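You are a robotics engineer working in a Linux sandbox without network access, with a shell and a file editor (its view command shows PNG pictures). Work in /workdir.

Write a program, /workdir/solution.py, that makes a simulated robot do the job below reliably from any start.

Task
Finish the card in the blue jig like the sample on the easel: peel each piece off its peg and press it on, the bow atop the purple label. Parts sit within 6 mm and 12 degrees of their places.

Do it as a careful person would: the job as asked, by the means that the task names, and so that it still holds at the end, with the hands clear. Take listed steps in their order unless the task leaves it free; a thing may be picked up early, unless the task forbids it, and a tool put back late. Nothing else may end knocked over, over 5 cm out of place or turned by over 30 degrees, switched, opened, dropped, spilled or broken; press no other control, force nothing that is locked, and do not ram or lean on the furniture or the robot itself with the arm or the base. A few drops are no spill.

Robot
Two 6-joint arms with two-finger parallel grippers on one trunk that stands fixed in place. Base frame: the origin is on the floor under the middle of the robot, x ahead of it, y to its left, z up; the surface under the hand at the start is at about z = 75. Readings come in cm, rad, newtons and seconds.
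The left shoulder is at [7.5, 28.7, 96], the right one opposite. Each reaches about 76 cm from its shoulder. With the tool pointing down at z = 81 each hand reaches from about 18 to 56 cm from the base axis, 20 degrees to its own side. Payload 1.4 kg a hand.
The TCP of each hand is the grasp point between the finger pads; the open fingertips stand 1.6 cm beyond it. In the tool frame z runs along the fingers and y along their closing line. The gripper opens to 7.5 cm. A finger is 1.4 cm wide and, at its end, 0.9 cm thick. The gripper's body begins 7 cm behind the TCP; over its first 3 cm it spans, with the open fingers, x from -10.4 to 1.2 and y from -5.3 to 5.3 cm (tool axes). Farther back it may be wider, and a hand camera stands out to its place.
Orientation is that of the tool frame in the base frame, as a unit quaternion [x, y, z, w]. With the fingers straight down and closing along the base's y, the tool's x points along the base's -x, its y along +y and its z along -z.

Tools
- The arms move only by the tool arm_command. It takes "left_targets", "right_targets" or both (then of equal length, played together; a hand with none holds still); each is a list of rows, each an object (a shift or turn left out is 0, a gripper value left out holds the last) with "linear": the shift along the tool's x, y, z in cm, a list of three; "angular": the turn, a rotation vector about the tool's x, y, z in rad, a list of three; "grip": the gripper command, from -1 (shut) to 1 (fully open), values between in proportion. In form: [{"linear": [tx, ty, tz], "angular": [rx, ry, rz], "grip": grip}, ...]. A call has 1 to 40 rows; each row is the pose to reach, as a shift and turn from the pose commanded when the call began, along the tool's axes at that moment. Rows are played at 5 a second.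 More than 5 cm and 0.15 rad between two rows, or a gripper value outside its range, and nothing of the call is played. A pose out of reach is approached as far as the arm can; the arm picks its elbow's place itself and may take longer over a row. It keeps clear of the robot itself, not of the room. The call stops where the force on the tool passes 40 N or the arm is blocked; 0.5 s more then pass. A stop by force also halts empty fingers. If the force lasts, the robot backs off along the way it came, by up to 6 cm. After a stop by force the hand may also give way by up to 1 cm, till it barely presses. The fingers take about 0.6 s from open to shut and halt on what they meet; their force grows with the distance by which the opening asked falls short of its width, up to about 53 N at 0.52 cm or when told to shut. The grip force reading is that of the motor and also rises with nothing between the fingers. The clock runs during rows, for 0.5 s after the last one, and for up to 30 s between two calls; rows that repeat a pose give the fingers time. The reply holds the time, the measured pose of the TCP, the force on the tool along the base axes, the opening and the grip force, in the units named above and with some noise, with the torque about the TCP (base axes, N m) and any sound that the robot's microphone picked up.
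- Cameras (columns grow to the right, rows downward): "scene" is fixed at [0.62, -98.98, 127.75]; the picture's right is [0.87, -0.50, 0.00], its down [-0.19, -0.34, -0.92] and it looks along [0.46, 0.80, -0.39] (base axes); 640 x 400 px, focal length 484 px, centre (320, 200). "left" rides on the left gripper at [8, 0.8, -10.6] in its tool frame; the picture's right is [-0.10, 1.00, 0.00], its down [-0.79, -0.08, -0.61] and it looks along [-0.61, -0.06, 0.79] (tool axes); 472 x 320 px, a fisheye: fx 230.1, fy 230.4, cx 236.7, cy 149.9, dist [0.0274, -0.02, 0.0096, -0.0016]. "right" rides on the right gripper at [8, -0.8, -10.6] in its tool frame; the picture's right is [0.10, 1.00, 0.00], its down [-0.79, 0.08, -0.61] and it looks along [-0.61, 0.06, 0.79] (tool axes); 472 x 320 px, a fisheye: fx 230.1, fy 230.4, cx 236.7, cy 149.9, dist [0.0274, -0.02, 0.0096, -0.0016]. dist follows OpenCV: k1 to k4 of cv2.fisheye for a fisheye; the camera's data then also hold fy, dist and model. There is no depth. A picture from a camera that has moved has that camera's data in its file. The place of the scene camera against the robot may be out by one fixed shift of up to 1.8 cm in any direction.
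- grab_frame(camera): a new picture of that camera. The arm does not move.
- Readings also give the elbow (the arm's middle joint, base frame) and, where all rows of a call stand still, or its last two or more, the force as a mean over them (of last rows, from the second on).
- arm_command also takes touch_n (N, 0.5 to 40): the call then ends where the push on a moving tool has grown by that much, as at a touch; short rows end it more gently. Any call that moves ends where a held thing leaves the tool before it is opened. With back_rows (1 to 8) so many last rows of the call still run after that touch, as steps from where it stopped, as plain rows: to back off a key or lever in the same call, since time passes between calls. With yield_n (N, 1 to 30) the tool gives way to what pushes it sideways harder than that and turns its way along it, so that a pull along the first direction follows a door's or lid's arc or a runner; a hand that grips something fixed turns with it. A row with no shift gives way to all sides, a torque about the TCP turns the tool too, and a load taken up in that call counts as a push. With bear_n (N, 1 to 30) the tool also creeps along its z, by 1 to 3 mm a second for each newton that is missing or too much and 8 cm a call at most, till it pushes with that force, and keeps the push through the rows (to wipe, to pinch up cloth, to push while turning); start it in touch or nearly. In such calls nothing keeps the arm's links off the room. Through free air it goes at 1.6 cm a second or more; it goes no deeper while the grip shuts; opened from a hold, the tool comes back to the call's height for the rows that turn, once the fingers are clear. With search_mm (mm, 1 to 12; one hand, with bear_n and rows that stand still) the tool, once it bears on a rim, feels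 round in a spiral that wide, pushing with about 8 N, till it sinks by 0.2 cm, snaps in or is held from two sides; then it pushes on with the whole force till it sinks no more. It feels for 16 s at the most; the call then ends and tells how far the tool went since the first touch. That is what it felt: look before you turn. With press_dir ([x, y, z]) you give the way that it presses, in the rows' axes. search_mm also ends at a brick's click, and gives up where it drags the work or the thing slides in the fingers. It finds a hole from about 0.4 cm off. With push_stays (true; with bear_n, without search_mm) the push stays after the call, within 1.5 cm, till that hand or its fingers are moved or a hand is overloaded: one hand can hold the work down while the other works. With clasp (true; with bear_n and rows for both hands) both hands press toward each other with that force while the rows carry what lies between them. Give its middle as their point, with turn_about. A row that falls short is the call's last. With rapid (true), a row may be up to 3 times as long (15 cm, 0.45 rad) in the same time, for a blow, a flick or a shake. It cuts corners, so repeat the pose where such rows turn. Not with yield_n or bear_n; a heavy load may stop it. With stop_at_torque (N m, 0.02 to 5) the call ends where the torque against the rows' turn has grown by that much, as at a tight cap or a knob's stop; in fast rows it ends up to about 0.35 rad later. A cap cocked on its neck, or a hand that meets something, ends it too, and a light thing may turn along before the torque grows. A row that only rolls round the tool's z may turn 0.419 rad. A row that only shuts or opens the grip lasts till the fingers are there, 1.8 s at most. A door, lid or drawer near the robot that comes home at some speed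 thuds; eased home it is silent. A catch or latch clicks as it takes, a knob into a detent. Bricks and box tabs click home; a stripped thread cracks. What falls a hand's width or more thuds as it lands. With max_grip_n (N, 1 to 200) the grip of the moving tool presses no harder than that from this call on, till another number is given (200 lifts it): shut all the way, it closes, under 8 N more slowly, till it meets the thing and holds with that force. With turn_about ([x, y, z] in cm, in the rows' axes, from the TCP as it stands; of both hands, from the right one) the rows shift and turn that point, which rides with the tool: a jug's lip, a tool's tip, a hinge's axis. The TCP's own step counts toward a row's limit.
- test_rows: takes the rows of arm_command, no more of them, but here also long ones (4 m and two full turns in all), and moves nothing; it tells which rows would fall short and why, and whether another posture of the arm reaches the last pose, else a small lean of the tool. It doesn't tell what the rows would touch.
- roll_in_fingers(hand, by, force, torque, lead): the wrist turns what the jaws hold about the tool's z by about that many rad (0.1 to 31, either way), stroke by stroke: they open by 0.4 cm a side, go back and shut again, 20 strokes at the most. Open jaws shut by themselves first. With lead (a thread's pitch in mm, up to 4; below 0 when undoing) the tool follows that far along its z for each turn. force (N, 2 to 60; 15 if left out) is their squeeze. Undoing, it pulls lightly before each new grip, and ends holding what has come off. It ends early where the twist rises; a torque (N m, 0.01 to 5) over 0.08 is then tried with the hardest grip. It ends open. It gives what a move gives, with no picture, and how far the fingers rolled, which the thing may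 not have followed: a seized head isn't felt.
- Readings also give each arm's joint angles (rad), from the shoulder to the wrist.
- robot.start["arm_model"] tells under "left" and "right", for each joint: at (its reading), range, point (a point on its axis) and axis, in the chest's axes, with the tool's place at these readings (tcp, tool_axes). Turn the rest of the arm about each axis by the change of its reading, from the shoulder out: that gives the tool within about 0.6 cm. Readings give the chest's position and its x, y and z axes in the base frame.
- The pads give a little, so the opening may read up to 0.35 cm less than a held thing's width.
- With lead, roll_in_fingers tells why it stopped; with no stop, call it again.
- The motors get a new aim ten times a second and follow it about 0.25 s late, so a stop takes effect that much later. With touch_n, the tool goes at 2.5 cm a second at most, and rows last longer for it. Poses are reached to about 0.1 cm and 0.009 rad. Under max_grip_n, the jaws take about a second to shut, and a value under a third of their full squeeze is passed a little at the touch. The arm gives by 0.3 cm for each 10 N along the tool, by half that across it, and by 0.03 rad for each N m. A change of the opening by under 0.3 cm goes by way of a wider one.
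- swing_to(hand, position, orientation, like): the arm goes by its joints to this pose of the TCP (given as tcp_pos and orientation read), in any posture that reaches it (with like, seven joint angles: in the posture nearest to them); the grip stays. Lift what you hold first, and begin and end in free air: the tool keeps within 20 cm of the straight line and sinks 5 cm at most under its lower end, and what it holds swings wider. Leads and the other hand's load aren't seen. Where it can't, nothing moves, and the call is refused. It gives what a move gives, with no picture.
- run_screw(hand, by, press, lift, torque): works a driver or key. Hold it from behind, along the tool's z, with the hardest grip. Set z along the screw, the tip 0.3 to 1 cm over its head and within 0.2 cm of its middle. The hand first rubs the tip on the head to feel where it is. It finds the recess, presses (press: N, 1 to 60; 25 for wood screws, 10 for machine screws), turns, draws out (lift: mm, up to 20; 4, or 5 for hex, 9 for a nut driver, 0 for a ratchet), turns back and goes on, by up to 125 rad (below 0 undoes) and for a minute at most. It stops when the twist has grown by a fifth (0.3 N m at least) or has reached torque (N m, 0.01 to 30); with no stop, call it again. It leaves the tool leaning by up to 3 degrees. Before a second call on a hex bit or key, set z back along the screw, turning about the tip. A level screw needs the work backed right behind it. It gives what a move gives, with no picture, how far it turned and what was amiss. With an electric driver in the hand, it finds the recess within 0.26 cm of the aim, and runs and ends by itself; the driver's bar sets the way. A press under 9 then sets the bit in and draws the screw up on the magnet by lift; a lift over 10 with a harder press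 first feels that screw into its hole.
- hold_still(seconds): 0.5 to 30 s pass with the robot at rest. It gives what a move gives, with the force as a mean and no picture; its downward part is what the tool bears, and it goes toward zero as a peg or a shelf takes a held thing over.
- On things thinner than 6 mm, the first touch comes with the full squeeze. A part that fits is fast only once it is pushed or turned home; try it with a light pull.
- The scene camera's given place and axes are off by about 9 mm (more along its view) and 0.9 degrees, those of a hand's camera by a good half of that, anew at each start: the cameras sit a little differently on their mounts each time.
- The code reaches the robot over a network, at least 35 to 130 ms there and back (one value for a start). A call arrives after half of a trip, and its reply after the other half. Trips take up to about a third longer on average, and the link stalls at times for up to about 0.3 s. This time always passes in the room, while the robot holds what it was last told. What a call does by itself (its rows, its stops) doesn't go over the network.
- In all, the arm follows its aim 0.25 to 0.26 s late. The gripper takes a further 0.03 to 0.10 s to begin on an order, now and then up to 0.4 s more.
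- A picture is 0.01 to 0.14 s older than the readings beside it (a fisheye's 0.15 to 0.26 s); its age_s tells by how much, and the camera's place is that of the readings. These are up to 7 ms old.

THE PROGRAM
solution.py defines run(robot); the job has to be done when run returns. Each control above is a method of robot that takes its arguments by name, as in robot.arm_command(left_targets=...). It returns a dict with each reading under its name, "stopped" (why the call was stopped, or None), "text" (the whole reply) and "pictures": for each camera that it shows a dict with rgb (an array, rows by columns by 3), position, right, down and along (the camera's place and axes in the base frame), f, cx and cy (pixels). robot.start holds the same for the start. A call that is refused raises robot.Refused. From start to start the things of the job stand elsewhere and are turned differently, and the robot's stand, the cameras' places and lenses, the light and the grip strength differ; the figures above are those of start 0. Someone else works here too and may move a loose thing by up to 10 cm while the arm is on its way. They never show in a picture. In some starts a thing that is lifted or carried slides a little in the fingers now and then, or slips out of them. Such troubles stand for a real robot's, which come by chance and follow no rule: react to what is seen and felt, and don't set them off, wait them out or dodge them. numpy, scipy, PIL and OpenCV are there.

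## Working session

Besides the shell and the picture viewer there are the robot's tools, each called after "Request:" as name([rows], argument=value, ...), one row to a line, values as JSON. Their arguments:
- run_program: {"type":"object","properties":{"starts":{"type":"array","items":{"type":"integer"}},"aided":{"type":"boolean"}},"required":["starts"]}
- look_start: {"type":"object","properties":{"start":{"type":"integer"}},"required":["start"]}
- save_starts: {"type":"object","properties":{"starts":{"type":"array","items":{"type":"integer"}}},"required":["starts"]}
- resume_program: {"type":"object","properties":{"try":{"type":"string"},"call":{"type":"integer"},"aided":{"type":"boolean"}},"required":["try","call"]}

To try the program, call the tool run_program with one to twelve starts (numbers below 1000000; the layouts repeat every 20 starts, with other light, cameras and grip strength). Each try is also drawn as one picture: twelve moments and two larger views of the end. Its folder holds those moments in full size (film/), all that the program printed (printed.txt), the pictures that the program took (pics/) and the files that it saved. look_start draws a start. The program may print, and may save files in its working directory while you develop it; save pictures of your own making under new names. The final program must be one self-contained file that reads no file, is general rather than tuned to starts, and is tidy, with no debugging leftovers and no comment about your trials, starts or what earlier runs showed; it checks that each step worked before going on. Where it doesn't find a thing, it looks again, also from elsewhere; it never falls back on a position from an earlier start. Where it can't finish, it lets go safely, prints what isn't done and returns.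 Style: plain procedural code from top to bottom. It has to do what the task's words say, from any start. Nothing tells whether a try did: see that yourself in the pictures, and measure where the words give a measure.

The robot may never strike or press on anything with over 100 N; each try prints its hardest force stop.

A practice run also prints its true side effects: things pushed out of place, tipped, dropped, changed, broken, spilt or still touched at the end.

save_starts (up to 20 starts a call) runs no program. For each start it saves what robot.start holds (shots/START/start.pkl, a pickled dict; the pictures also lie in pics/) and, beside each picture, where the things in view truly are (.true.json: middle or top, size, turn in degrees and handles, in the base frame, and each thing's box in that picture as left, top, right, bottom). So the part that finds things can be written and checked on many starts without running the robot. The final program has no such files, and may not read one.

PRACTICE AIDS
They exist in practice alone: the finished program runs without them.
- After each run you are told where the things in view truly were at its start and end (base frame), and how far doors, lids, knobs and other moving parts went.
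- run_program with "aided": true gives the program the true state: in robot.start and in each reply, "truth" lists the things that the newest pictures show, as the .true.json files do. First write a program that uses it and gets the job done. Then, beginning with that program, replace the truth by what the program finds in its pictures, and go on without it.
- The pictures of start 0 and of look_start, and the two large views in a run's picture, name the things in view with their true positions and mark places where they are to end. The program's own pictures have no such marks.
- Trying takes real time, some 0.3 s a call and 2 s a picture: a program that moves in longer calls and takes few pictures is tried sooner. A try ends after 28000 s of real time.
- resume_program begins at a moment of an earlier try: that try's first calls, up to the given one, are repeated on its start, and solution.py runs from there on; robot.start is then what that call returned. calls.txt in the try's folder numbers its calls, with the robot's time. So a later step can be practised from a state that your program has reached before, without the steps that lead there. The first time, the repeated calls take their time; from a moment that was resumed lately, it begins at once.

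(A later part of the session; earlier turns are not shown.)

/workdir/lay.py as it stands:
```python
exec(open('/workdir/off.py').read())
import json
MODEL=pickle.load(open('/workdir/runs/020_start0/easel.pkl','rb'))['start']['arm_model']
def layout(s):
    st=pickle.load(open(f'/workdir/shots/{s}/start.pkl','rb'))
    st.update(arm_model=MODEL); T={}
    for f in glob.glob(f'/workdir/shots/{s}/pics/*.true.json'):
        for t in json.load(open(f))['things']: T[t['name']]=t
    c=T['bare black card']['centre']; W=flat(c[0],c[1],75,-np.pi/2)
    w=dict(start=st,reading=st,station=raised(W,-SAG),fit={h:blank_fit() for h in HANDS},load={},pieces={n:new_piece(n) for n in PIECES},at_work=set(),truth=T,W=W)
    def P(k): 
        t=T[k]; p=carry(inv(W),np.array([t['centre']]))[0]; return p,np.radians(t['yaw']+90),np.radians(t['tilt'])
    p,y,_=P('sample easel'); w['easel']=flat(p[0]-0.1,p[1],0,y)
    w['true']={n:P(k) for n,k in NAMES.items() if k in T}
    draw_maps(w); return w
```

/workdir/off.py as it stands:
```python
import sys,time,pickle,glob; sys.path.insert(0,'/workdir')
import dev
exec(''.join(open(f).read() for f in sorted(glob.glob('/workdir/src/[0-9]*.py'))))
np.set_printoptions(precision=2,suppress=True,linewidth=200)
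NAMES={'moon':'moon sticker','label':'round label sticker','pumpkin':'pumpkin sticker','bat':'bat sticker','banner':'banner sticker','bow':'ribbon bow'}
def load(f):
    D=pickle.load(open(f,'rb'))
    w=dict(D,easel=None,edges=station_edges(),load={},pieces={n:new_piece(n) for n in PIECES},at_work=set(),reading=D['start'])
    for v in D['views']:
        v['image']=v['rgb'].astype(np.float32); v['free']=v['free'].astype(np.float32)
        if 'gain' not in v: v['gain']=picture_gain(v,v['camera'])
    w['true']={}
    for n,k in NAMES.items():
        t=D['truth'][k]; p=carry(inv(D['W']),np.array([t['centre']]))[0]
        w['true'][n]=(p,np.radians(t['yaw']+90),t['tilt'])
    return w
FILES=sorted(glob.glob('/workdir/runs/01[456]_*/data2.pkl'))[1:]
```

View /workdir/runs/037_start11/film.png

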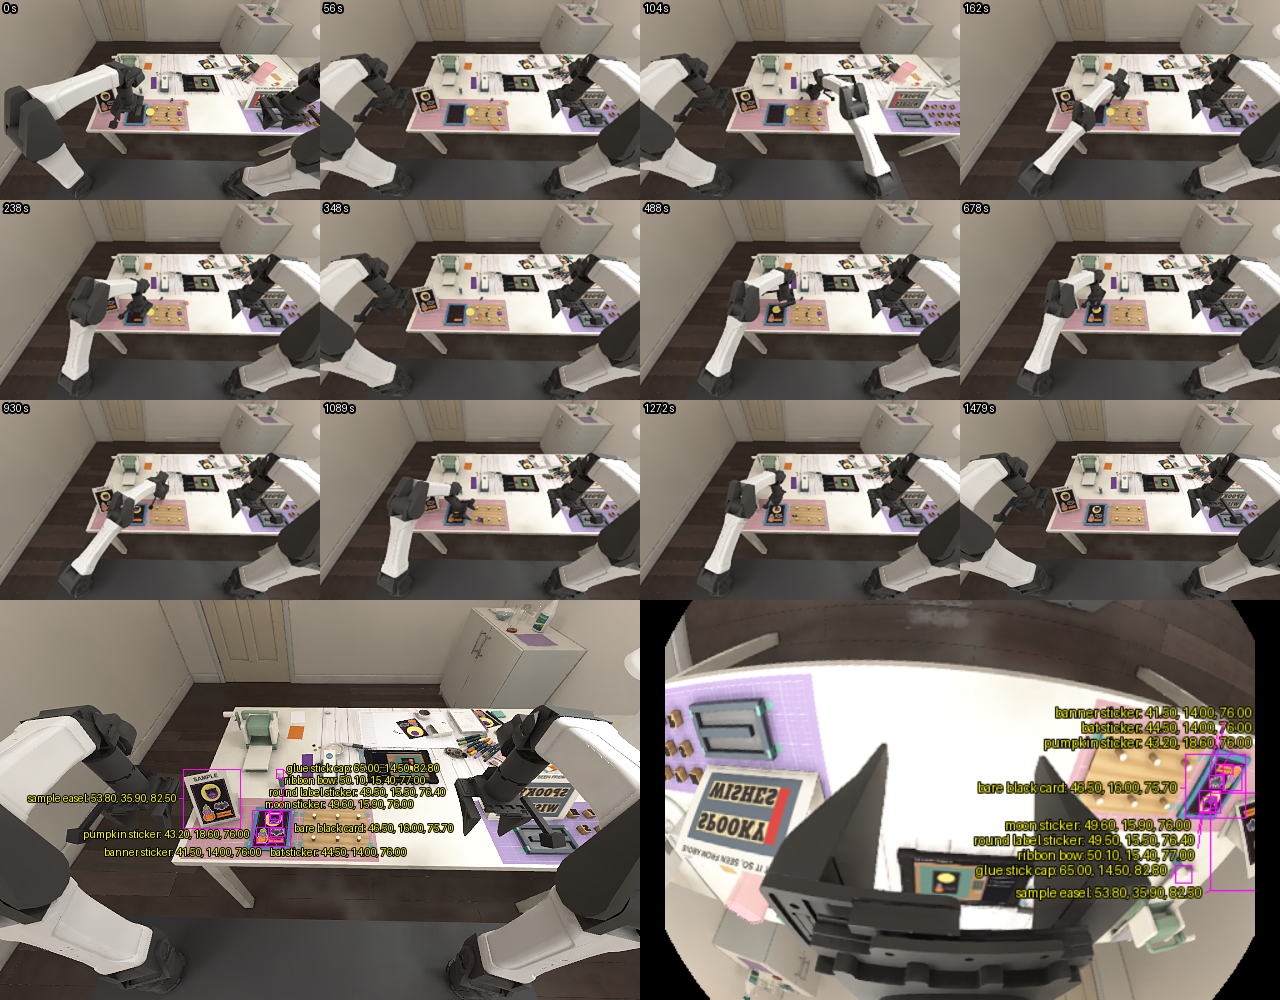

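```bash
cd /workdir && sed -n 30,85p runs/037_start11/log.txt | cut -c1-200
```

```text
    #30 r n25 [ 4.67 -0.37  0.32] -> (23.99 11.58 6.17 y-29 t30) F [-1  0 -1] gap 7.49 0.2  
   look #32 r agree 359/177 (24.12 11.44 6.00 y-30 t30) rest [-0.2   0.06  0.02 -0.05 -0.02 -0.05]
MEASURE bat try 1 True (24.64 12.10 0.40 y62 t0) true(24.7 12.1 0.2 y62 t0) miss 26.59 62 #32
GRASP bat ready True right cost 9.3 final 1 fall 0.00 w 4.7/6.0 lean 29 (24.35 12.16 0.39 y-21 t30)
    #33 r n5 [ 1.1  -0.77  2.25] -> (24.26 12.25 3.71 y-21 t30) F [-9 -3  0] gap 7.49 0.0  
    #34 r n2 [] max_g=200 -> (24.35 12.00 3.37 y-21 t30) F [ 3  2 -1] gap 6.01 0.1  
   look #36 r agree 295/178 (24.39 12.00 3.40 y-21 t30) rest [-0.27  0.15 -0.06 -0.03 -0.04  0.  ]
   fit bat (24.62 12.03 0.40 y62 t0) [1.] [0.78]
    #37 r n4 [ 0.66 -0.02  1.37] -> (24.32 12.19 2.26 y-21 t30) F [-2 -1  1] gap 6.01 0.0  
   look #39 r agree 261/170 (24.32 12.23 2.22 y-21 t30) rest [-0.27  0.1  -0.02  0.01 -0.03 -0.02]
   fit bat (24.59 11.93 0.40 y61 t0) [1.] [0.78]
    #40 r n3 [0.57 0.26 0.85] -> (24.40 11.87 0.90 y-21 t30) F [ 6  2 -2] gap 6.01 0.0  
    #41 r n2 [-0.21 -0.07 -0.1 ] -> (24.27 12.18 1.24 y-21 t30) F [7 2 0] gap 6.01 0.1  
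    #42 r n2 [0.16 0.15 0.07] -> (24.29 12.01 1.15 y-22 t30) F [ 9  3 -1] gap 6.01 0.0  
  hover (24.30 11.99 0.39 y-22 t30) (24.59 11.93 0.40 y61 t0) true(17.1 13.2 0.2 y59 t0)
    #43 r n6 [0.43 0.04 0.73] -> (24.22 11.91 0.33 y-22 t30) F [-5 -2  1] gap 6.01 0.0  
    #44 r n3 [ 0.14 -0.1   0.14] -> (24.27 11.96 0.30 y-22 t30) F [-2 -2  4] gap 6.01 0.9  
  touch -0.09
    #45 r n2 [-0.06 -0.   -0.11] -> (24.29 12.08 0.39 y-22 t30) F [-8 -2  3] gap 6.01 0.1  
    #46 r n2 [-0.04 -0.   -0.08] -> (24.30 12.05 0.37 y-22 t30) F [6 2 2] gap 6.01 0.1  
    #47 r n2 [] max_g=7.5 -> (24.28 12.02 0.33 y-22 t30) F [-3 -1  2] gap 0.01 44.0  
    #48 r n7 [-1.58 -0.07 -2.79] -> (24.32 11.95 3.16 y-22 t30) F [-8 -4  0] gap 0.01 43.8  
    #49 r n2 [] max_g=200 -> (24.33 12.07 3.40 y-22 t30) F [ 0  0 -1] gap 7.52 0.1  
PICK bat FAILED #49
    #50 r n23 [-1.96  5.25 -0.37] -> (22.17 8.00 3.75 y45 t20) F [ 6  5 -1] gap 7.52 0.1  
   look #52 r agree 197/100 (22.20 7.98 3.56 y45 t20) rest [-0.09  0.07  0.   -0.   -0.01 -0.14]
    #53 r n25 [ 4.94 -0.52 -0.01] -> (23.88 11.26 6.29 y-29 t30) F [8 3 0] gap 7.52 0.1  
   look #55 r agree 347/178 (23.93 11.20 6.19 y-29 t29) rest [-0.2   0.09 -0.04 -0.05 -0.04 -0.08]
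MEASURE bat try 2 False (17.03 13.24 0.40 y59 t0) true(17.1 13.2 0.2 y59 t0)  #55
    #56 r n29 [-4.53  8.35  5.16] -> (15.27 8.65 3.34 y59 t30) F [-2 -2  0] gap 7.52 0.0  
   look #58 r agree 284/132 (15.25 8.66 3.17 y59 t30) rest [-0.02  0.02  0.13  0.02  0.02 -0.13]
   fit bat (17.03 13.24 0.40 y59 t0) [1.] [0.95]
    #59 r n22 [3.18 0.85 2.11] -> (17.29 10.98 3.45 y-59 t30) F [ 9  6 -2] gap 7.52 0.0  
   look #61 r agree 221/130 (17.36 10.85 3.35 y-59 t29) rest [-0.14  0.29  0.3  -0.09 -0.05 -0.08]
MEASURE bat try 3 True (17.04 13.24 0.40 y59 t0) true(17.1 13.2 0.2 y59 t0) miss 21.31 59 #61
GRASP bat ready True left cost 8.3 final 1 fall 0.00 w 2.8/4.1 lean 29 (17.22 13.58 0.39 y-121 t30)
    #62 r n23 [ 23.45 -22.1  -35.65] -> (53.47 -14.36 22.34 y-90 t0) F [ 0  0 -2] gap 7.52 0.2  
    #63 l n24 [-23.24 -40.5   21.15] -> (17.19 13.66 3.51 y-120 t30) F [-7  4  1] gap 7.48 0.1  
    #64 l n2 [] max_g=200 -> (17.28 13.68 3.60 y-120 t30) F [-10   6   0] gap 4.09 0.1  
   look #66 l agree 135/65 (16.79 13.25 3.58 y-121 t30) rest [ 0.16  0.21 -0.26 -0.24  0.37  0.06]
   fit bat (17.07 13.24 0.40 y59 t0) [1.] [0.94]
    #67 l n4 [ 0.48 -0.1   1.71] -> (17.14 13.46 1.81 y-121 t30) F [-5  3 -1] gap 4.09 0.1  
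   look #69 l agree 137/70 (16.91 13.14 1.71 y-121 t30) rest [ 0.21  0.14 -0.13 -0.41  0.47 -0.01]
   fit bat (17.11 13.25 0.40 y59 t0) [1.] [0.91]
    #70 l n3 [ 0.28 -0.01  0.9 ] -> (16.88 13.03 0.26 y-121 t29) F [ 3 -2 -4] gap 4.09 0.1 stopped in row 3 (left hand): the force  ['stopped in row 3 (left hand): the force on the tool passed its lim
    #71 l n2 [-0.53 -0.11 -0.21] -> (16.75 12.63 -0.27 y-121 t28) F [-6  4 -2] gap 4.09 0.1 stopped in row 2 (left hand): the force  ['stopped in row 2 (left hand): the force on the tool passed its li
  hover None (17.11 13.25 0.40 y59 t0) true(17.1 13.2 0.2 y59 t0)
    #72 l n7 [-1.54 -0.25 -2.79] -> (16.48 12.17 1.95 y-121 t27) F [10 -5 -2] gap 4.09 0.0 stopped in row 7 (left hand): the force  ['stopped in row 7 (left hand): the force on the tool passed its lim
    #73 l n2 [] max_g=200 -> (16.73 12.60 2.44 y-121 t29) F [ 1 -1 -1] gap 7.5 0.1  
PICK bat FAILED #73
    #74 l n20 [ 11.59 -13.21  -7.34] -> (21.81 -6.83 3.44 y-30 t30) F [-4  2  1] gap 7.5 0.1  
   look #76 l agree 198/89 (22.08 -6.09 3.51 y-30 t30) rest [-0.17 -0.23  0.19  0.14 -0.06  0.01]
   fit banner (26.17 -10.02 0.40 y148 t0) [0.95] [0.99]
    #77 l n10 [5.3  0.04 1.06] -> (25.33 -7.74 6.23 y-44 t10) F [-2  3  0] gap 7.5 0.1  
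   look #79 l agree 376/205 (25.26 -7.69 6.05 y-45 t10) rest [-0.07 -0.16 -0.13  0.03  0.04 -0.15]
MEASURE banner try 1 True (26.18 -10.03 0.40 y148 t0) true(26.2 -10.0 0.2 y148 t0) miss 24.70 148 #79
```

```bash
cd /workdir && grep -v '^    #\|^   look' runs/037_start11/log.txt | sed -n '/MEASURE label try 1/,$p' | cut -c1-170 | grep -v '^   fit\|touch'
```

```text
MEASURE label try 1 True (29.49 0.40 1.00 y130 t0) true(29.5 0.4 0.8 y131 t0) miss 29.04 130 #271
GRASP label ready True right cost 5.5 final 0 fall 0.00 w 3.6/4.9 lean 0 (29.49 0.40 0.64 y-95 t0)
  hover (29.48 0.39 0.64 y-95 t0) (29.48 0.39 1.00 y130 t0) true(29.5 0.4 0.8 y131 t0)
  held (0.12 0.00 -0.33 y135 t1) -> (0.08 0.03 -0.33 y133 t1) gap 3.54 at (29.51 0.31 2.86 y132 t1) true(29.5 0.3 2.7 y131 t0)
PICK label ok #285
  put to (18.00 -5.00 1.00 y-150 t0) fall 0.00
  held (0.08 0.03 -0.33 y133 t1) -> (0.05 0.01 -0.33 y133 t1) gap 3.54 at (18.11 -4.76 3.15 y-150 t1) true(18.1 -4.8 3.0 y-152 t1)
  held (0.05 0.01 -0.33 y133 t1) -> (0.05 0.01 -0.32 y133 t1) gap 3.54 at (17.89 -4.97 2.03 y-150 t0) true(17.9 -5.0 1.9 y-151 t1)
PUT label ok (17.99 -5.16 1.04 y-150 t1) #294
MEASURE label try 2 True (17.94 -5.13 1.00 y-152 t0) true(17.9 -5.1 0.8 y-151 t0) miss 19.16 152 #302
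GRASP label ready True left cost 0.8 final 1 fall 0.00 w 3.6/4.9 lean 0 (17.94 -5.13 0.64 y178 t0)
  hover (17.94 -5.10 0.64 y178 t0) (17.94 -5.10 1.00 y-152 t0) true(17.9 -5.1 0.8 y-151 t0)
  held (-0.01 0.03 -0.39 y-30 t0) -> (0.07 0.04 -0.38 y-32 t1) gap 3.53 at (17.91 -5.00 2.82 y-150 t1) true(18.0 -5.0 2.6 y-150 t0)
PICK label ok #318
  put to (0.56 2.90 1.60 y0 t0) fall 0.05
  held (0.07 0.04 -0.38 y-32 t1) -> (0.25 0.04 -0.38 y-32 t2) gap 3.53 at (0.84 2.63 3.75 y0 t1) true(0.7 2.8 3.1 y1 t1)
  held (0.25 0.04 -0.38 y-32 t2) -> (0.30 0.05 -0.38 y-34 t3) gap 3.53 at (0.73 2.94 2.85 y2 t2) true(0.5 3.1 2.2 y1 t1)
PUT label ok (0.70 2.88 1.94 y-0 t0) #333
MEASURE label try 3 True (0.10 3.22 1.60 y-2 t0) true(-0.0 3.2 1.4 y0 t0) miss 0.56 2 #341
GRASP label ready True left cost 0.5 final 1 fall 0.00 w 3.6/4.9 lean 0 (0.10 3.22 1.24 y-107 t0)
  hover (0.09 3.16 1.24 y-107 t0) (0.09 3.16 1.60 y-2 t0) true(-0.0 3.2 1.4 y0 t0)
  held (0.09 -0.04 -0.42 y-105 t0) -> (0.14 0.02 -0.41 y-107 t1) gap 3.5 at (-0.03 3.13 3.53 y0 t1) true(-0.0 3.2 3.3 y0 t0)
PICK label ok #355
  put to (0.56 2.90 1.60 y0 t0) fall 0.07
  held (0.14 0.02 -0.41 y-107 t1) -> (0.14 0.01 -0.41 y-107 t1) gap 3.5 at (0.41 2.85 3.80 y0 t1) true(0.4 2.9 3.6 y0 t0)
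  held (0.14 0.01 -0.41 y-107 t1) -> (0.13 0.00 -0.41 y-107 t2) gap 3.5 at (0.51 2.98 2.73 y0 t0) true(0.5 3.0 2.5 y-1 t1)
PUT label ok (0.59 2.86 1.52 y-0 t0) #364
MEASURE label try 4 True (0.60 2.99 1.60 y-0 t0) true(0.6 3.0 1.4 y-1 t0) miss 0.10 0 #372
PRESS label True #384
MEASURE bow try 1 True (20.62 -0.49 0.88 y-92 t0) true(20.6 -0.5 1.0 y-93 t0) miss 20.54 92 #390
GRASP bow ready True left cost 3.9 final 1 fall 0.00 w 1.0/2.3 lean 9 (20.96 -0.32 0.86 y-99 t10)
  hover (20.97 -0.33 0.86 y-97 t10) (20.63 -0.51 0.88 y-90 t0) true(20.6 -0.5 1.0 y-93 t0)
  held (0.25 0.27 -0.19 y-7 t10) -> (0.33 0.39 -0.21 y-10 t10) gap 0.86 at (20.46 -0.71 2.99 y-87 t0) true(20.6 -0.7 3.0 y-94 t5)
PICK bow ok #405
  put to (0.56 3.83 1.88 y0 t0) fall 0.03
  held (0.33 0.39 -0.21 y-10 t10) -> (0.55 0.38 -0.24 y-11 t10) gap 0.75 at (0.86 3.80 3.97 y1 t1) true(0.7 3.9 3.9 y-6 t4)
  held (0.55 0.38 -0.24 y-11 t10) -> (0.60 0.42 -0.25 y-12 t10) gap 0.75 at (0.66 3.78 2.95 y1 t0) true(0.5 3.9 2.9 y-6 t4)
PUT bow ok (0.54 3.83 1.99 y-0 t0) #415
MEASURE bow try 2 True (0.29 4.03 1.88 y-8 t0) true(0.3 4.0 2.0 y-8 t0) miss 0.34 8 #423
GRASP bow ready True left cost 0.4 final 1 fall 0.00 w 3.4/4.7 lean 0 (0.33 4.33 1.65 y-98 t0)
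  hover (0.34 4.35 1.65 y-99 t0) (0.29 4.06 1.88 y-9 t0) true(0.3 4.0 2.0 y-8 t0)
  held (0.32 -0.06 -0.44 y-90 t0) -> (0.26 -0.04 -0.44 y-92 t1) gap 3.29 at (0.21 4.17 3.84 y-7 t0) true(0.2 4.0 4.0 y-10 t2)
PICK bow ok #436
  put to (0.56 3.83 1.88 y0 t0) fall 0.20
  held (0.26 -0.04 -0.44 y-92 t1) -> (0.28 -0.06 -0.44 y-92 t1) gap 3.29 at (0.66 3.79 4.15 y-1 t0) true(0.6 3.7 4.3 y-3 t2)
  held (0.28 -0.06 -0.44 y-92 t1) -> (0.13 0.15 -0.45 y-87 t1) gap 3.29 at (0.33 3.98 3.24 y-4 t0) true(0.5 3.7 3.4 y-2 t2)
PUT bow ok (0.73 3.80 1.79 y0 t0) #446
MEASURE bow try 3 True (0.57 3.58 1.88 y2 t0) true(0.6 3.6 2.0 y3 t0) miss 0.25 2 #454
PRESS bow True #465
MEASURE bat try 4 True (17.03 13.23 0.40 y59 t0) true(17.2 13.2 0.2 y59 t0) miss 21.31 59 #472
GRASP bat ready True left cost 12.0 final 1 fall 0.40 w 2.9/4.2 lean 31 (17.15 13.60 0.42 y-114 t32)
  hover (17.19 13.63 0.42 y-114 t32) (17.08 13.27 0.40 y59 t0) true(17.2 13.2 0.2 y59 t0)
  held (0.43 0.08 -0.23 y-172 t32) -> (0.39 0.03 -0.21 y-173 t32) gap 2.79 at (17.09 13.15 2.24 y60 t0) true(17.2 13.1 2.1 y60 t1)
PICK bat ok #489
  put to (2.04 -1.89 1.20 y0 t0) fall 0.38
  held (0.39 0.03 -0.21 y-173 t32) -> (0.40 0.02 -0.21 y-172 t32) gap 2.79 at (2.29 -2.09 3.92 y-0 t1) true(2.4 -2.2 3.7 y0 t1)
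  held (0.40 0.02 -0.21 y-172 t32) -> (0.40 0.02 -0.21 y-172 t32) gap 2.79 at (2.16 -1.85 2.77 y0 t0) true(2.2 -1.9 2.6 y0 t0)
PUT bat ok (2.13 -1.88 1.14 y-1 t0) #498
MEASURE bat try 5 True (2.00 -1.97 1.20 y-0 t0) true(2.0 -2.0 1.0 y0 t0) miss 0.09 0 #506
PRESS bat True #517
CHECK bat True (1.98 -1.93 1.20 y-0 t0) true(2.0 -2.0 1.0 y0 t0)
CHECK banner True (1.81 -4.93 1.20 y1 t0) true(2.0 -5.0 1.0 y0 t0)
CHECK pumpkin True (-2.58 -3.29 1.20 y0 t0) true(-2.6 -3.3 1.0 y1 t0)
CHECK moon True (0.12 3.07 1.20 y0 t0) true(0.1 3.1 1.0 y118 t0)
CHECK label False (-0.02 2.88 1.60 y-2 t0) true(-0.0 2.9 1.4 y-2 t0)
CHECK bow False (0.58 3.58 1.88 y3 t0) true(0.6 3.6 2.0 y3 t0)
MEASURE bow try 4 True (0.58 3.59 1.88 y3 t0) true(0.6 3.6 2.0 y3 t0) miss 0.24 3 #529
GRASP bow ready False left cost 4.5 final 0 fall 0.00 w 3.4/4.7 lean 0 (0.56 3.89 1.65 y-87 t0)
  hover (0.58 3.92 1.65 y-88 t0) (0.59 3.62 1.88 y2 t0) true(0.6 3.6 2.0 y3 t0)
  held (0.26 0.05 -0.35 y-90 t0) -> (-0.13 0.00 -0.35 y-87 t1) gap 3.48 at (0.59 3.98 3.85 y-1 t1) true(0.6 3.7 4.3 y-1 t0)
PICK bow ok #546
  put to (17.00 -5.00 0.88 y-90 t0) fall 0.11
  held (-0.13 0.00 -0.35 y-87 t1) -> (-0.11 0.01 -0.35 y-87 t1) gap 3.45 at (16.76 -4.83 3.01 y-90 t0) true(16.6 -4.9 3.4 y-90 t1)
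  held (-0.11 0.01 -0.35 y-87 t1) -> (0.13 -0.05 -0.34 y-87 t1) gap 3.44 at (16.63 -4.97 2.07 y-90 t0) true(17.4 -4.9 1.4 y-88 t42)
PUT bow ok (16.97 -4.91 1.08 y-90 t0) #561
MEASURE label try 5 False None true(15.9 -5.0 2.0 y-91 t42)  #569
SEARCH ['label']
  found label (16.17 -6.02 0.53 y-91 t43) true(15.9 -5.0 2.0 y-91 t42)
  found bow (16.97 -4.91 1.08 y-90 t0) true(17.6 -4.9 1.3 y-89 t40)
MEASURE bow try 5 True (17.48 -4.86 1.14 y-89 t11) true(17.6 -4.9 1.3 y-89 t40) miss 19.03 90 #581
GRASP bow ready False left cost 10.1 final 0 fall 0.16 w 3.5/4.8 lean 11 (17.99 -4.84 0.91 y-172 t12)
  hover (17.48 -4.85 1.01 y-167 t12) (16.98 -4.92 1.24 y-83 t11) true(17.6 -4.9 1.3 y-89 t40)
  held (0.46 0.06 -0.43 y-84 t23) -> (0.46 0.06 -0.43 y-84 t23) gap 3.35 at (17.08 -4.87 3.35 y-83 t11) true(17.7 -4.8 3.6 y-87 t48)
PICK bow ok #594
  put to (13.00 -2.00 0.88 y0 t0) fall 0.27
  held (0.46 0.06 -0.43 y-84 t23) -> (0.46 0.06 -0.43 y-84 t23) gap 3.37 at (12.85 -1.88 3.45 y-0 t0) true(12.8 -1.4 3.8 y-4 t37)
  held (0.46 0.06 -0.43 y-84 t23) -> (0.46 0.06 -0.43 y-84 t23) gap 3.37 at (12.89 -1.95 2.09 y0 t0) true(12.9 -1.5 2.4 y-3 t37)
PUT bow ok (12.82 -2.06 1.05 y0 t1) #606
MEASURE label try 6 True (16.09 -5.60 1.99 y-95 t41) true(15.9 -5.6 1.9 y-96 t38) miss 17.71 99 #620
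GRASP label ready True left cost 3.4 final 1 fall 0.56 w 3.6/4.9 lean 9 (16.05 -5.60 1.52 y163 t10)
  hover None (16.07 -5.59 2.01 y-95 t41) true(15.9 -5.6 1.9 y-96 t38)
PICK label FAILED #629
MEASURE label try 7 True (16.05 -5.60 1.98 y-97 t40) true(15.9 -5.6 1.9 y-96 t38) miss 17.68 101 #635
GRASP label ready True left cost 3.6 final 1 fall 0.62 w 3.6/4.9 lean 0 (15.81 -5.53 1.47 y-175 t16)
  hover (15.80 -5.50 1.49 y-175 t16) (16.05 -5.57 1.99 y-97 t40) true(15.9 -5.6 1.9 y-96 t38)
  held (-0.12 0.12 -0.56 y-78 t37) -> (-0.12 0.12 -0.56 y-78 t37) gap 3.48 at (16.11 -5.81 3.79 y-98 t41) true(16.2 -5.9 3.7 y-94 t37)
PICK label ok #651
  put to (0.56 2.90 1.60 y0 t0) fall 0.59
  held (-0.12 0.12 -0.56 y-78 t37) -> (-0.12 0.12 -0.56 y-78 t37) gap 3.48 at (0.68 2.96 4.25 y-1 t1) true(0.8 3.0 4.3 y-2 t7)
  held (-0.12 0.12 -0.56 y-78 t37) -> (-0.12 0.12 -0.56 y-78 t37) gap 3.48 at (0.53 3.00 3.48 y0 t0) true(0.6 3.1 3.5 y-1 t7)
PUT label ok (0.47 2.99 1.64 y0 t0) #660
MEASURE label try 8 True (0.54 3.06 1.60 y-0 t0) true(0.6 3.1 1.4 y1 t0) miss 0.16 0 #668
PRESS label True #679
MEASURE bow try 6 True (12.73 -1.96 0.88 y-3 t0) true(12.7 -2.0 1.0 y-3 t0) miss 13.52 3 #685
GRASP bow ready True left cost 0.3 final 1 fall 0.00 w 3.4/4.7 lean 0 (12.75 -1.66 0.65 y-93 t0)
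  hover (12.74 -1.60 0.65 y-92 t0) (12.73 -1.90 0.88 y-2 t0) true(12.7 -2.0 1.0 y-3 t0)
  held (0.30 -0.04 -0.18 y-90 t0) -> (0.29 0.01 -0.18 y-88 t1) gap 3.36 at (12.61 -1.91 2.69 y-4 t0) true(12.6 -2.0 2.9 y-3 t2)
PICK bow ok #700
  put to (0.56 3.83 1.88 y0 t0) fall 0.00
  held (0.29 0.01 -0.18 y-88 t1) -> (0.26 -0.04 -0.18 y-87 t1) gap 3.36 at (0.50 4.04 4.16 y-0 t1) true(0.5 3.9 4.4 y2 t2)
  held (0.26 -0.04 -0.18 y-87 t1) -> (0.33 0.03 -0.18 y-87 t2) gap 3.36 at (0.49 3.51 2.50 y0 t0) true(0.5 3.4 2.8 y2 t3)
PUT bow ok (0.51 3.69 1.90 y-0 t0) #710
MEASURE bow try 7 True (0.61 3.59 1.88 y2 t0) true(0.7 3.6 2.0 y2 t0) miss 0.24 2 #718
PRESS bow True #731
CHECK bat True (1.98 -1.92 1.20 y-0 t0) true(2.0 -2.0 1.0 y0 t0)
CHECK banner True (1.82 -4.92 1.20 y1 t0) true(2.0 -5.0 1.0 y0 t0)
CHECK pumpkin True (-2.58 -3.28 1.20 y1 t0) true(-2.5 -3.3 1.0 y1 t0)
CHECK moon True (0.12 3.07 1.20 y0 t0) true(0.1 3.1 1.0 y118 t0)
CHECK label True (0.47 2.96 1.60 y2 t0) true(0.5 3.0 1.4 y1 t0)
CHECK bow True (0.58 3.59 1.88 y2 t0) true(0.6 3.6 2.0 y2 t0)
PRESS bat True #748
PRESS banner True #760
PRESS pumpkin True #773
CHECK bat True (1.98 -1.92 1.20 y-0 t0) true(2.0 -2.0 1.0 y0 t0)
CHECK banner True (1.80 -4.92 1.20 y1 t0) true(2.0 -5.0 1.0 y0 t0)
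CHECK pumpkin True (-2.58 -3.28 1.20 y1 t0) true(-2.6 -3.3 1.0 y1 t0)
CHECK moon True (0.12 3.07 1.20 y0 t0) true(0.1 3.1 1.0 y118 t0)
CHECK label True (0.47 2.96 1.60 y2 t0) true(0.5 3.0 1.4 y1 t0)
CHECK bow True (0.57 3.59 1.88 y2 t0) true(0.6 3.6 2.0 y2 t0)
END calls 780 t 1478.7 real 1335
```

```bash
cd /workdir && cat /tmp/wd.py /tmp/v.py /tmp/crop.py; sed -n '/PICK bow ok #405/,/MEASURE bow try 3/p' runs/037_start11/log.txt | cut -c1-150
```

```text
exec(open('/workdir/lay.py').read())
def world(r):
    D=pickle.load(open(f'/workdir/runs/{r}/views.pkl','rb'))
    w=dict(D,edges=station_edges(),load={},pieces={n:new_piece(n) for n in PIECES},at_work=set(),reading=dict(D['start']))
    draw_maps(w); return w
def show(T): return '(%.2f %.2f %.2f y%.0f t%.0f)'%(*T[:3,3],np.degrees(heading(T)),np.degrees(np.arccos(min(1,abs(T[2,2])))))
def view(w,n):
    v=min(w['views'],key=lambda v:abs(v['n']-int(n))); v['image']=v['rgb'].astype(np.float32); v['free']=v['free'].astype(np.float32); return v
import pickle,sys,cv2,numpy as np
out=[]
for a in sys.argv[1:]:
    r,ns=a.split(':'); D=pickle.load(open(f'/workdir/runs/{r}/views.pkl','rb'))
    for n in ns.split(','):
        v=min(D['views'],key=lambda v:abs(v['n']-int(n))); im=v['rgb'][...,::-1].copy(); cv2.putText(im,str(v['n']),(5,20),0,0.6,(0,0,255),2); out.append(im)
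while len(out)%3: out.append(0*out[0])
cv2.imwrite('/tmp/v.png',np.vstack([np.hstack(out[i:i+3]) for i in range(0,len(out),3)]))
# usage: crop.py RUN n:x,y,z ...   enlarged crops round a point
exec(open('/workdir/off.py').read())
out=[]
for a in sys.argv[1:]:
    r,n,p=a.split(':'); D=pickle.load(open(f'/workdir/runs/{r}/views.pkl','rb'))
    v=min(D['views'],key=lambda v:abs(v['n']-int(n))); u=project(v,v['camera'],np.array(eval(p),float)).astype(int)
    im=cv2.copyMakeBorder(v['rgb'][...,::-1],45,45,45,45,0)[u[1]:u[1]+90,u[0]:u[0]+90]; im=cv2.resize(im,(360,360),interpolation=cv2.INTER_CUBIC); cv2.putText(im,str(v['n']),(5,20),0,0.6,(0,0,255),2); out.append(im)
while len(out)%4: out.append(0*out[0])
cv2.imwrite('/tmp/v.png',np.vstack([np.hstack(out[i:i+4]) for i in range(0,len(out),4)]))
PICK bow ok #405
  put to (0.56 3.83 1.88 y0 t0) fall 0.03
    #406 l n25 [-3.93 21.45 -2.24] -> (0.28 4.28 3.77 y-10 t10) F [ 6 -2 -2] gap 0.75 38.7  
   look #408 l agree 285/122 (0.35 4.27 3.83 y-10 t9) rest [-0.51 -0.06  0.03 -0.01 -0.06  0.05]
   fit bow (0.86 3.80 3.97 y1 t1) [0.66] [0.72]
  held (0.33 0.39 -0.21 y-10 t10) -> (0.55 0.38 -0.24 y-11 t10) gap 0.75 at (0.86 3.80 3.97 y1 t1) true(0.7 3.9 3.9 y-6 t4)
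    #409 l n4 [-0.18  0.06  1.1 ] -> (-0.05 4.17 2.64 y-10 t10) F [-8  2  1] gap 0.75 37.9  
   look #411 l agree 277/120 (0.12 4.30 2.80 y-11 t10) rest [-0.46 -0.12 -0.17 -0.03 -0.17  0.12]
   fit bow (0.66 3.78 2.95 y1 t0) [0.68] [0.79]
  held (0.55 0.38 -0.24 y-11 t10) -> (0.60 0.42 -0.25 y-12 t10) gap 0.75 at (0.66 3.78 2.95 y1 t0) true(0.5 3.9 2.9 y-6 t4)
    #412 l n3 [-0.04 -0.03  0.51] -> (0.05 4.28 2.34 y-12 t10) F [0 0 0] gap 0.75 38.1  
    #413 l n4 [ 0.02 -0.05  0.54] -> (0.01 4.34 1.81 y-12 t10) F [-5  1  3] gap 0.75 38.7  
  touch -0.08
    #414 l n2 [-0.01 -0.   -0.08] -> (0.05 4.36 1.90 y-12 t10) F [ 5 -1  0] gap 0.75 37.9  
    #415 l n2 [] max_g=200 -> (0.01 4.37 1.87 y-12 t10) F [ 2 -1  1] gap 1.56 0.0  
PUT bow ok (0.54 3.83 1.99 y-0 t0) #415
    #416 l n7 [-0.34 -0.17 -3.16] -> (-0.03 4.26 4.75 y-12 t10) F [ 1  0 -2] gap 1.56 0.0  
    #417 l n2 [] max_g=200 -> (0.02 4.42 4.97 y-12 t10) F [-3  0  0] gap 7.48 0.0  
    #418 l n5 [-3.05 -0.81 -2.04] -> (-2.47 5.47 7.21 y-15 t0) F [-6  1 -1] gap 7.48 0.0  
   look #420 l agree 239/117 (-2.46 5.54 7.31 y-14 t0) rest [-0.39 -0.37  0.21  0.04 -0.13  0.19]
   fit bow (0.32 4.02 1.88 y-6 t0) [1.] [0.93]
    #421 l n22 [5.36 0.   0.19] -> (2.48 4.95 7.42 y-135 t10) F [ 4 -1  0] gap 7.48 0.0  
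   look #423 l agree 372/177 (2.53 4.98 7.49 y-135 t10) rest [-0.03  0.08  0.08  0.03 -0.05  0.07]
MEASURE bow try 2 True (0.29 4.03 1.88 y-8 t0) true(0.3 4.0 2.0 y-8 t0) miss 0.34 8 #423
GRASP bow ready True left cost 0.4 final 1 fall 0.00 w 3.4/4.7 lean 0 (0.33 4.33 1.65 y-98 t0)
    #424 l n9 [2.19 1.41 2.18] -> (0.47 4.42 4.92 y-98 t0) F [0 0 0] gap 7.48 0.0  
    #425 l n2 [] max_g=200 -> (0.40 4.38 4.87 y-98 t0) F [-2  0  0] gap 4.68 0.0  
   look #427 l agree 307/156 (0.58 4.31 4.89 y-98 t0) rest [-0.33 -0.11 -0.12 -0.07 -0.19  0.  ]
   fit bow (0.29 4.04 1.88 y-9 t0) [1.] [0.91]
    #428 l n4 [0.07 0.37 1.73] -> (0.34 4.26 3.20 y-99 t0) F [0 0 1] gap 4.68 0.1  
   look #430 l agree 282/148 (0.39 4.32 3.35 y-99 t0) rest [-0.36 -0.24 -0.09 -0.01 -0.23  0.15]
   fit bow (0.29 4.06 1.88 y-9 t0) [1.] [0.88]
    #431 l n3 [0.01 0.11 0.9 ] -> (0.40 4.36 2.47 y-99 t0) F [-6  2  1] gap 4.68 0.1  
  hover (0.34 4.35 1.65 y-99 t0) (0.29 4.06 1.88 y-9 t0) true(0.3 4.0 2.0 y-8 t0)
    #432 l n6 [0.05 0.12 0.92] -> (0.32 4.38 1.54 y-99 t0) F [0 1 1] gap 4.68 0.0  
  touch -0.11
    #433 l n2 [] max_g=7.5 -> (0.29 4.38 1.44 y-99 t0) F [-1  0  0] gap 3.29 12.1  
    #434 l n7 [-0.1  -0.14 -2.19] -> (0.34 4.42 3.55 y-99 t0) F [ 5 -1  0] gap 3.29 11.2  
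   look #436 l agree 289/151 (0.22 4.44 3.40 y-99 t0) rest [-0.18 -0.15 -0.1   0.   -0.1   0.01]
   fit bow (0.21 4.17 3.84 y-7 t0) [0.75] [0.85]
  held (0.32 -0.06 -0.44 y-90 t0) -> (0.26 -0.04 -0.44 y-92 t1) gap 3.29 at (0.21 4.17 3.84 y-7 t0) true(0.2 4.0 4.0 y-10 t2)
PICK bow ok #436
  put to (0.56 3.83 1.88 y0 t0) fall 0.20
    #437 l n5 [ 0.26 -0.37 -0.26] -> (0.50 4.08 3.67 y-93 t0) F [-2  0 -1] gap 3.29 11.0  
   look #439 l agree 275/142 (0.60 4.07 3.71 y-93 t0) rest [-0.3  -0.07 -0.14 -0.   -0.2   0.04]
   fit bow (0.66 3.79 4.15 y-1 t0) [0.74] [0.86]
  held (0.26 -0.04 -0.44 y-92 t1) -> (0.28 -0.06 -0.44 y-92 t1) gap 3.29 at (0.66 3.79 4.15 y-1 t0) true(0.6 3.7 4.3 y-3 t2)
    #440 l n4 [-0.02  0.18  1.06] -> (0.50 4.07 2.72 y-92 t1) F [-7  2  0] gap 3.29 11.6  
   look #442 l agree 266/134 (0.48 4.09 2.79 y-92 t1) rest [-0.25 -0.24 -0.12  0.   -0.22  0.1 ]
   fit bow (0.33 3.98 3.24 y-4 t0) [0.75] [0.75]
  held (0.28 -0.06 -0.44 y-92 t1) -> (0.13 0.15 -0.45 y-87 t1) gap 3.29 at (0.33 3.98 3.24 y-4 t0) true(0.5 3.7 3.4 y-2 t2)
    #443 l n3 [ 0.13 -0.18  0.58] -> (0.78 3.90 2.07 y-87 t1) F [ 5 -1  0] gap 3.29 11.3  
    #444 l n4 [-0.07  0.09  0.42] -> (0.67 4.04 1.88 y-87 t1) F [0 0 1] gap 3.29 11.9  
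    #445 l n3 [ 0.09 -0.02  0.23] -> (0.78 3.94 1.63 y-87 t1) F [ 6 -2  1] gap 3.29 11.8  
  touch -0.12
    #446 l n2 [] max_g=200 -> (0.88 3.93 1.54 y-87 t1) F [ 3 -1  2] gap 4.09 0.1  
PUT bow ok (0.73 3.80 1.79 y0 t0) #446
    #447 l n7 [-0.01 -0.25 -3.18] -> (0.88 3.93 4.64 y-87 t1) F [ 7 -2 -1] gap 4.09 0.1  
    #448 l n2 [] max_g=200 -> (0.88 3.93 4.74 y-87 t1) F [-4  1  0] gap 7.48 0.1  
    #449 l n6 [-1.82 -1.05 -2.81] -> (1.34 6.01 7.30 y-90 t10) F [ 9 -2 -1] gap 7.48 0.1  
   look #451 l agree 278/142 (1.20 5.96 7.26 y-90 t10) rest [-0.37 -0.47  0.01 -0.05 -0.04  0.05]
   fit bow (0.58 3.56 1.88 y3 t0) [1.] [0.93]
    #452 l n23 [ 5.12 -1.39 -0.38] -> (3.00 1.37 7.07 y150 t0) F [ 3 -1 -1] gap 7.48 0.0  
   look #454 l agree 369/164 (2.99 1.50 7.14 y150 t0) rest [ 0.04 -0.06  0.13  0.08 -0.02  0.02]
MEASURE bow try 3 True (0.57 3.58 1.88 y2 t0) true(0.6 3.6 2.0 y3 t0) miss 0.25 2 #454
```

```bash
cd /workdir && sed -n '/PRESS label True/,/^CHECK bow/p' runs/037_start18/log.txt | head -120 | grep -v '^   look\|^   fit' | cut -c1-150
```

```text
PRESS label True #355
    #356 l n14 [  2.66 -24.91  -1.8 ] -> (24.15 -7.09 5.40 y-75 t0) F [-4  5  0] gap 7.45 0.0  
    #359 l n25 [ 5.02  0.31 -0.09] -> (25.46 -12.49 5.46 y151 t9) F [ 2 -4  0] gap 7.45 0.1  
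MEASURE bow try 1 True (23.93 -10.50 0.28 y-135 t0) true(24.0 -10.4 0.4 y-135 t0) miss 27.46 135 #361
GRASP bow ready True left cost 2.6 final 1 fall 0.00 w 1.0/2.3 lean 9 (24.29 -10.61 0.26 y-142 t10)
    #362 l n14 [1.88 0.72 1.74] -> (24.45 -10.79 3.65 y-143 t10) F [-1  1  0] gap 7.45 0.1  
    #363 l n2 [] max_g=200 -> (24.30 -10.82 3.56 y-143 t10) F [ 1 -3  0] gap 2.33 0.1  
    #366 l n4 [-0.03  0.06  1.52] -> (24.33 -10.70 1.84 y-140 t10) F [-3  3  0] gap 2.33 0.1  
    #369 l n3 [0.1 0.  0.8] -> (24.22 -10.66 0.91 y-139 t10) F [0 0 0] gap 2.33 0.1  
  hover (24.27 -10.63 0.26 y-139 t10) (23.90 -10.54 0.28 y-132 t0) true(24.0 -10.4 0.4 y-135 t0)
    #370 l n5 [ 0.03 -0.03  0.75] -> (24.30 -10.51 0.31 y-139 t10) F [-2  2  1] gap 2.33 0.1  
    #371 l n2 [ 0.12 -0.06  0.14] -> (24.37 -10.59 0.09 y-139 t10) F [0 0 2] gap 2.33 0.1  
  touch -0.16
    #372 l n2 [] max_g=7.5 -> (24.43 -10.61 0.18 y-139 t10) F [-1  1  2] gap 0.86 4.5  
    #373 l n7 [-0.25  0.06 -2.17] -> (24.22 -10.70 2.03 y-139 t10) F [ 2  0 -2] gap 0.75 35.3  
  held (0.33 0.40 -0.16 y-7 t10) -> (0.45 0.40 -0.18 y-12 t10) gap 0.75 at (23.61 -10.62 2.08 y-127 t1) true(23.8 -10.6 2.2 y-135 t3)
PICK bow ok #375
  put to (0.56 3.83 1.88 y0 t0) fall 0.00
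    #376 l n35 [ 8.29 25.43 -1.54] -> (0.17 4.27 4.11 y-12 t10) F [-1  0 -1] gap 0.75 35.7  
  held (0.45 0.40 -0.18 y-12 t10) -> (0.45 0.40 -0.18 y-12 t10) gap 0.75 at (0.66 3.81 4.31 y-0 t1) true(0.7 4.0 4.4 y-7 t2)
    #379 l n4 [ 0.19 -0.11  1.4 ] -> (0.23 4.42 2.81 y-11 t10) F [-2  0  3] gap 0.75 34.8  
  held (0.45 0.40 -0.18 y-12 t10) -> (0.50 0.41 -0.19 y-15 t10) gap 0.75 at (0.71 3.91 2.95 y3 t1) true(0.7 4.1 3.0 y-7 t2)
    #382 l n3 [0.   0.04 0.51] -> (0.12 4.47 2.34 y-14 t11) F [0 0 1] gap 0.75 34.9  
    #383 l n4 [0.18 0.05 0.51] -> (0.13 4.33 1.85 y-14 t11) F [0 0 2] gap 0.75 34.6  
  touch -0.06
    #384 l n2 [] max_g=200 -> (0.17 4.39 1.84 y-15 t11) F [2 0 2] gap 1.53 0.0  
PUT bow ok (0.58 3.87 1.94 y-0 t0) #384
    #385 l n7 [-0.67  0.26 -3.09] -> (0.12 4.25 4.81 y-15 t11) F [ 0  1 -1] gap 1.53 0.0  
    #386 l n2 [] max_g=200 -> (0.16 4.35 4.89 y-15 t11) F [-2  1  0] gap 7.5 0.1  
    #387 l n12 [-1.59 -2.72 -2.3 ] -> (-0.05 7.45 6.98 y-60 t0) F [-1  0  1] gap 7.5 0.1  
    #390 l n22 [5.01 0.25 0.16] -> (2.60 2.49 7.15 y-180 t10) F [ 4 -1  0] gap 7.5 0.0  
MEASURE bow try 2 True (0.29 3.88 1.88 y-10 t0) true(0.4 4.0 2.0 y-10 t0) miss 0.28 10 #392
GRASP bow ready True left cost 0.1 final 1 fall 0.00 w 3.4/4.7 lean 0 (0.34 4.17 1.65 y-100 t0)
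    #393 l n16 [2.1  1.65 1.61] -> (0.46 4.28 4.87 y-100 t0) F [-1  0  0] gap 7.5 0.0  
    #394 l n2 [] max_g=200 -> (0.41 4.15 4.86 y-100 t0) F [1 0 0] gap 4.7 0.1  
    #397 l n4 [-0.1   0.13  1.72] -> (0.36 4.22 3.19 y-100 t0) F [-1 -1  1] gap 4.7 0.1  
    #400 l n3 [-0.01  0.01  0.79] -> (0.26 4.24 2.49 y-100 t0) F [-7  1  1] gap 4.7 0.1  
    #401 l n2 [ 0.04 -0.08  0.13] -> (0.35 4.24 2.38 y-101 t0) F [-1  1  1] gap 4.7 0.1  
  hover (0.33 4.17 1.65 y-101 t0) (0.27 3.88 1.88 y-11 t0) true(0.4 4.0 2.0 y-10 t0)
    #402 l n6 [ 0.   -0.02  0.82] -> (0.41 4.08 1.61 y-101 t0) F [0 0 1] gap 4.7 0.1  
  touch -0.04
    #403 l n2 [] max_g=7.5 -> (0.43 4.12 1.52 y-101 t0) F [1 0 1] gap 3.43 10.4  
    #404 l n7 [ 0.17  0.08 -2.18] -> (0.33 4.01 3.54 y-101 t0) F [ 2 -1 -1] gap 3.43 11.0  
  held (0.27 0.11 -0.36 y-90 t0) -> (0.74 0.10 -0.36 y-79 t1) gap 3.43 at (0.06 3.30 3.88 y-22 t0) true(0.1 3.3 4.0 y-24 t0)
PICK bow ok #406
  put to (0.56 3.83 1.88 y0 t0) fall 0.13
    #407 l n7 [-0.55 -0.19 -0.14] -> (0.47 4.57 3.70 y-79 t0) F [ 3 -1 -1] gap 3.43 10.9  
  held (0.74 0.10 -0.36 y-79 t1) -> (0.64 0.06 -0.36 y-77 t1) gap 3.43 at (0.56 3.93 4.09 y-2 t1) true(0.5 3.8 4.2 y-3 t0)
    #410 l n4 [ 0.03 -0.04  1.07] -> (0.52 4.40 2.81 y-77 t1) F [-3  1  1] gap 3.43 10.9  
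  held (0.64 0.06 -0.36 y-77 t1) -> (0.71 0.16 -0.36 y-76 t1) gap 3.43 at (0.53 3.74 3.23 y-0 t0) true(0.6 3.7 3.3 y0 t1)
    #413 l n3 [-0.14 -0.08  0.65] -> (0.58 4.63 2.27 y-77 t1) F [-4  2  1] gap 3.43 10.9  
    #414 l n5 [0.02 0.   0.62] -> (0.57 4.59 1.59 y-77 t1) F [-1  0  2] gap 3.43 9.9  
  touch -0.16
    #415 l n2 [] max_g=200 -> (0.69 4.56 1.62 y-76 t2) F [ 1 -1  1] gap 4.21 0.0  
PUT bow ok (0.69 3.84 1.87 y0 t1) #415
    #416 l n7 [ 0.26  0.17 -3.17] -> (0.65 4.55 4.57 y-76 t2) F [ 2 -1 -2] gap 4.21 0.1  
    #417 l n2 [] max_g=200 -> (0.64 4.55 4.56 y-76 t1) F [ 2 -1 -1] gap 7.49 0.1  
    #418 l n5 [-2.45 -0.79 -2.45] -> (1.05 7.31 6.94 y-75 t0) F [-3  1  0] gap 7.49 0.1  
    #421 l n23 [ 5.14 -0.06  0.14] -> (2.56 2.24 7.32 y165 t10) F [ 0  0 -1] gap 7.49 0.0  
MEASURE bow try 3 True (0.69 3.83 1.88 y0 t0) true(0.8 3.9 2.0 y0 t0) miss 0.13 0 #423
    #424 l n18 [2.13 1.11 1.72] -> (0.93 3.77 4.98 y-105 t0) F [-6  2  1] gap 7.49 0.0  
    #427 l n2 [] max_g=10 -> (0.96 3.78 5.01 y-105 t0) F [0 0 0] gap 0.01 43.2  
    #428 l n4 [-0.08  0.22  1.59] -> (0.61 3.83 3.28 y-105 t0) F [-1 -2  0] gap 0.01 43.0  
    #429 l n2 [-0.05 -0.08  0.27] -> (0.76 3.80 2.96 y-105 t0) F [1 1 1] gap 0.01 43.6  
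    #430 l n5 [-0.04  0.05  0.66] -> (0.65 3.95 2.41 y-105 t0) F [-1  0  2] gap 0.01 43.7  
    #431 l n3 [ 0.08 -0.07  0.26] -> (0.80 3.78 2.32 y-105 t0) F [ 5 -2  6] gap 0.01 43.1  
  touch -0.08
    #432 l n20 [] bear_=13 -> (0.68 3.66 2.23 y-105 t0) F [ 2 -1 15] gap 0.01 43.5  
    #433 l n7 [ 0.22  0.1  -3.17] -> (0.74 3.59 4.46 y-105 t0) F [ 1  0 -2] gap 0.01 43.1  
    #434 l n2 [] max_g=200 -> (0.69 3.68 4.49 y-105 t0) F [ 1  0 -1] gap 7.47 0.0  
PRESS bow True #434
    #435 l n6 [ 1.15 -1.06 -4.94] -> (1.61 2.42 9.42 y-105 t0) F [ 1  0 -1] gap 7.47 0.1  
    #438 l n17 [ 1.55 -0.28  0.07] -> (1.25 1.28 10.03 y-30 t20) F [ 1  0 -1] gap 7.47 0.0  
CHECK bat True (2.01 -1.85 1.20 y-1 t0) true(2.1 -1.8 1.0 y-1 t0)
CHECK banner True (1.85 -4.69 1.20 y1 t0) true(2.0 -4.6 1.0 y1 t0)
CHECK pumpkin True (-2.78 -3.27 1.20 y1 t0) true(-2.7 -3.2 1.0 y1 t0)
CHECK moon True (0.28 3.29 1.20 y0 t0) true(0.4 3.4 1.0 y140 t0)
CHECK label False (0.07 2.49 1.60 y-14 t0) true(0.2 2.6 1.4 y-13 t0)
CHECK bow False (0.62 3.66 1.88 y1 t0) true(0.7 3.7 2.0 y0 t0)
PRESS label True #530
    #531 l n12 [ -2.05 -18.51  -2.53] -> (19.24 -0.69 5.84 y-75 t0) F [ 0 -1  0] gap 7.5 0.1  
    #534 l n22 [ 4.84 -0.17 -0.12] -> (21.06 -5.60 6.24 y165 t10) F [ 3 -3 -1] gap 7.5 0.0  
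MEASURE bow try 5 True (18.91 -4.01 0.88 y-91 t0) true(18.9 -3.9 1.0 y-91 t0) miss 19.98 91 #536
GRASP bow ready True left cost 0.2 final 1 fall 0.00 w 3.4/4.7 lean 0 (19.21 -4.01 0.65 y179 t0)
    #537 l n6 [1.99 1.1  1.66] -> (19.26 -4.06 3.94 y179 t0) F [-3  4  0] gap 7.5 0.1  
```

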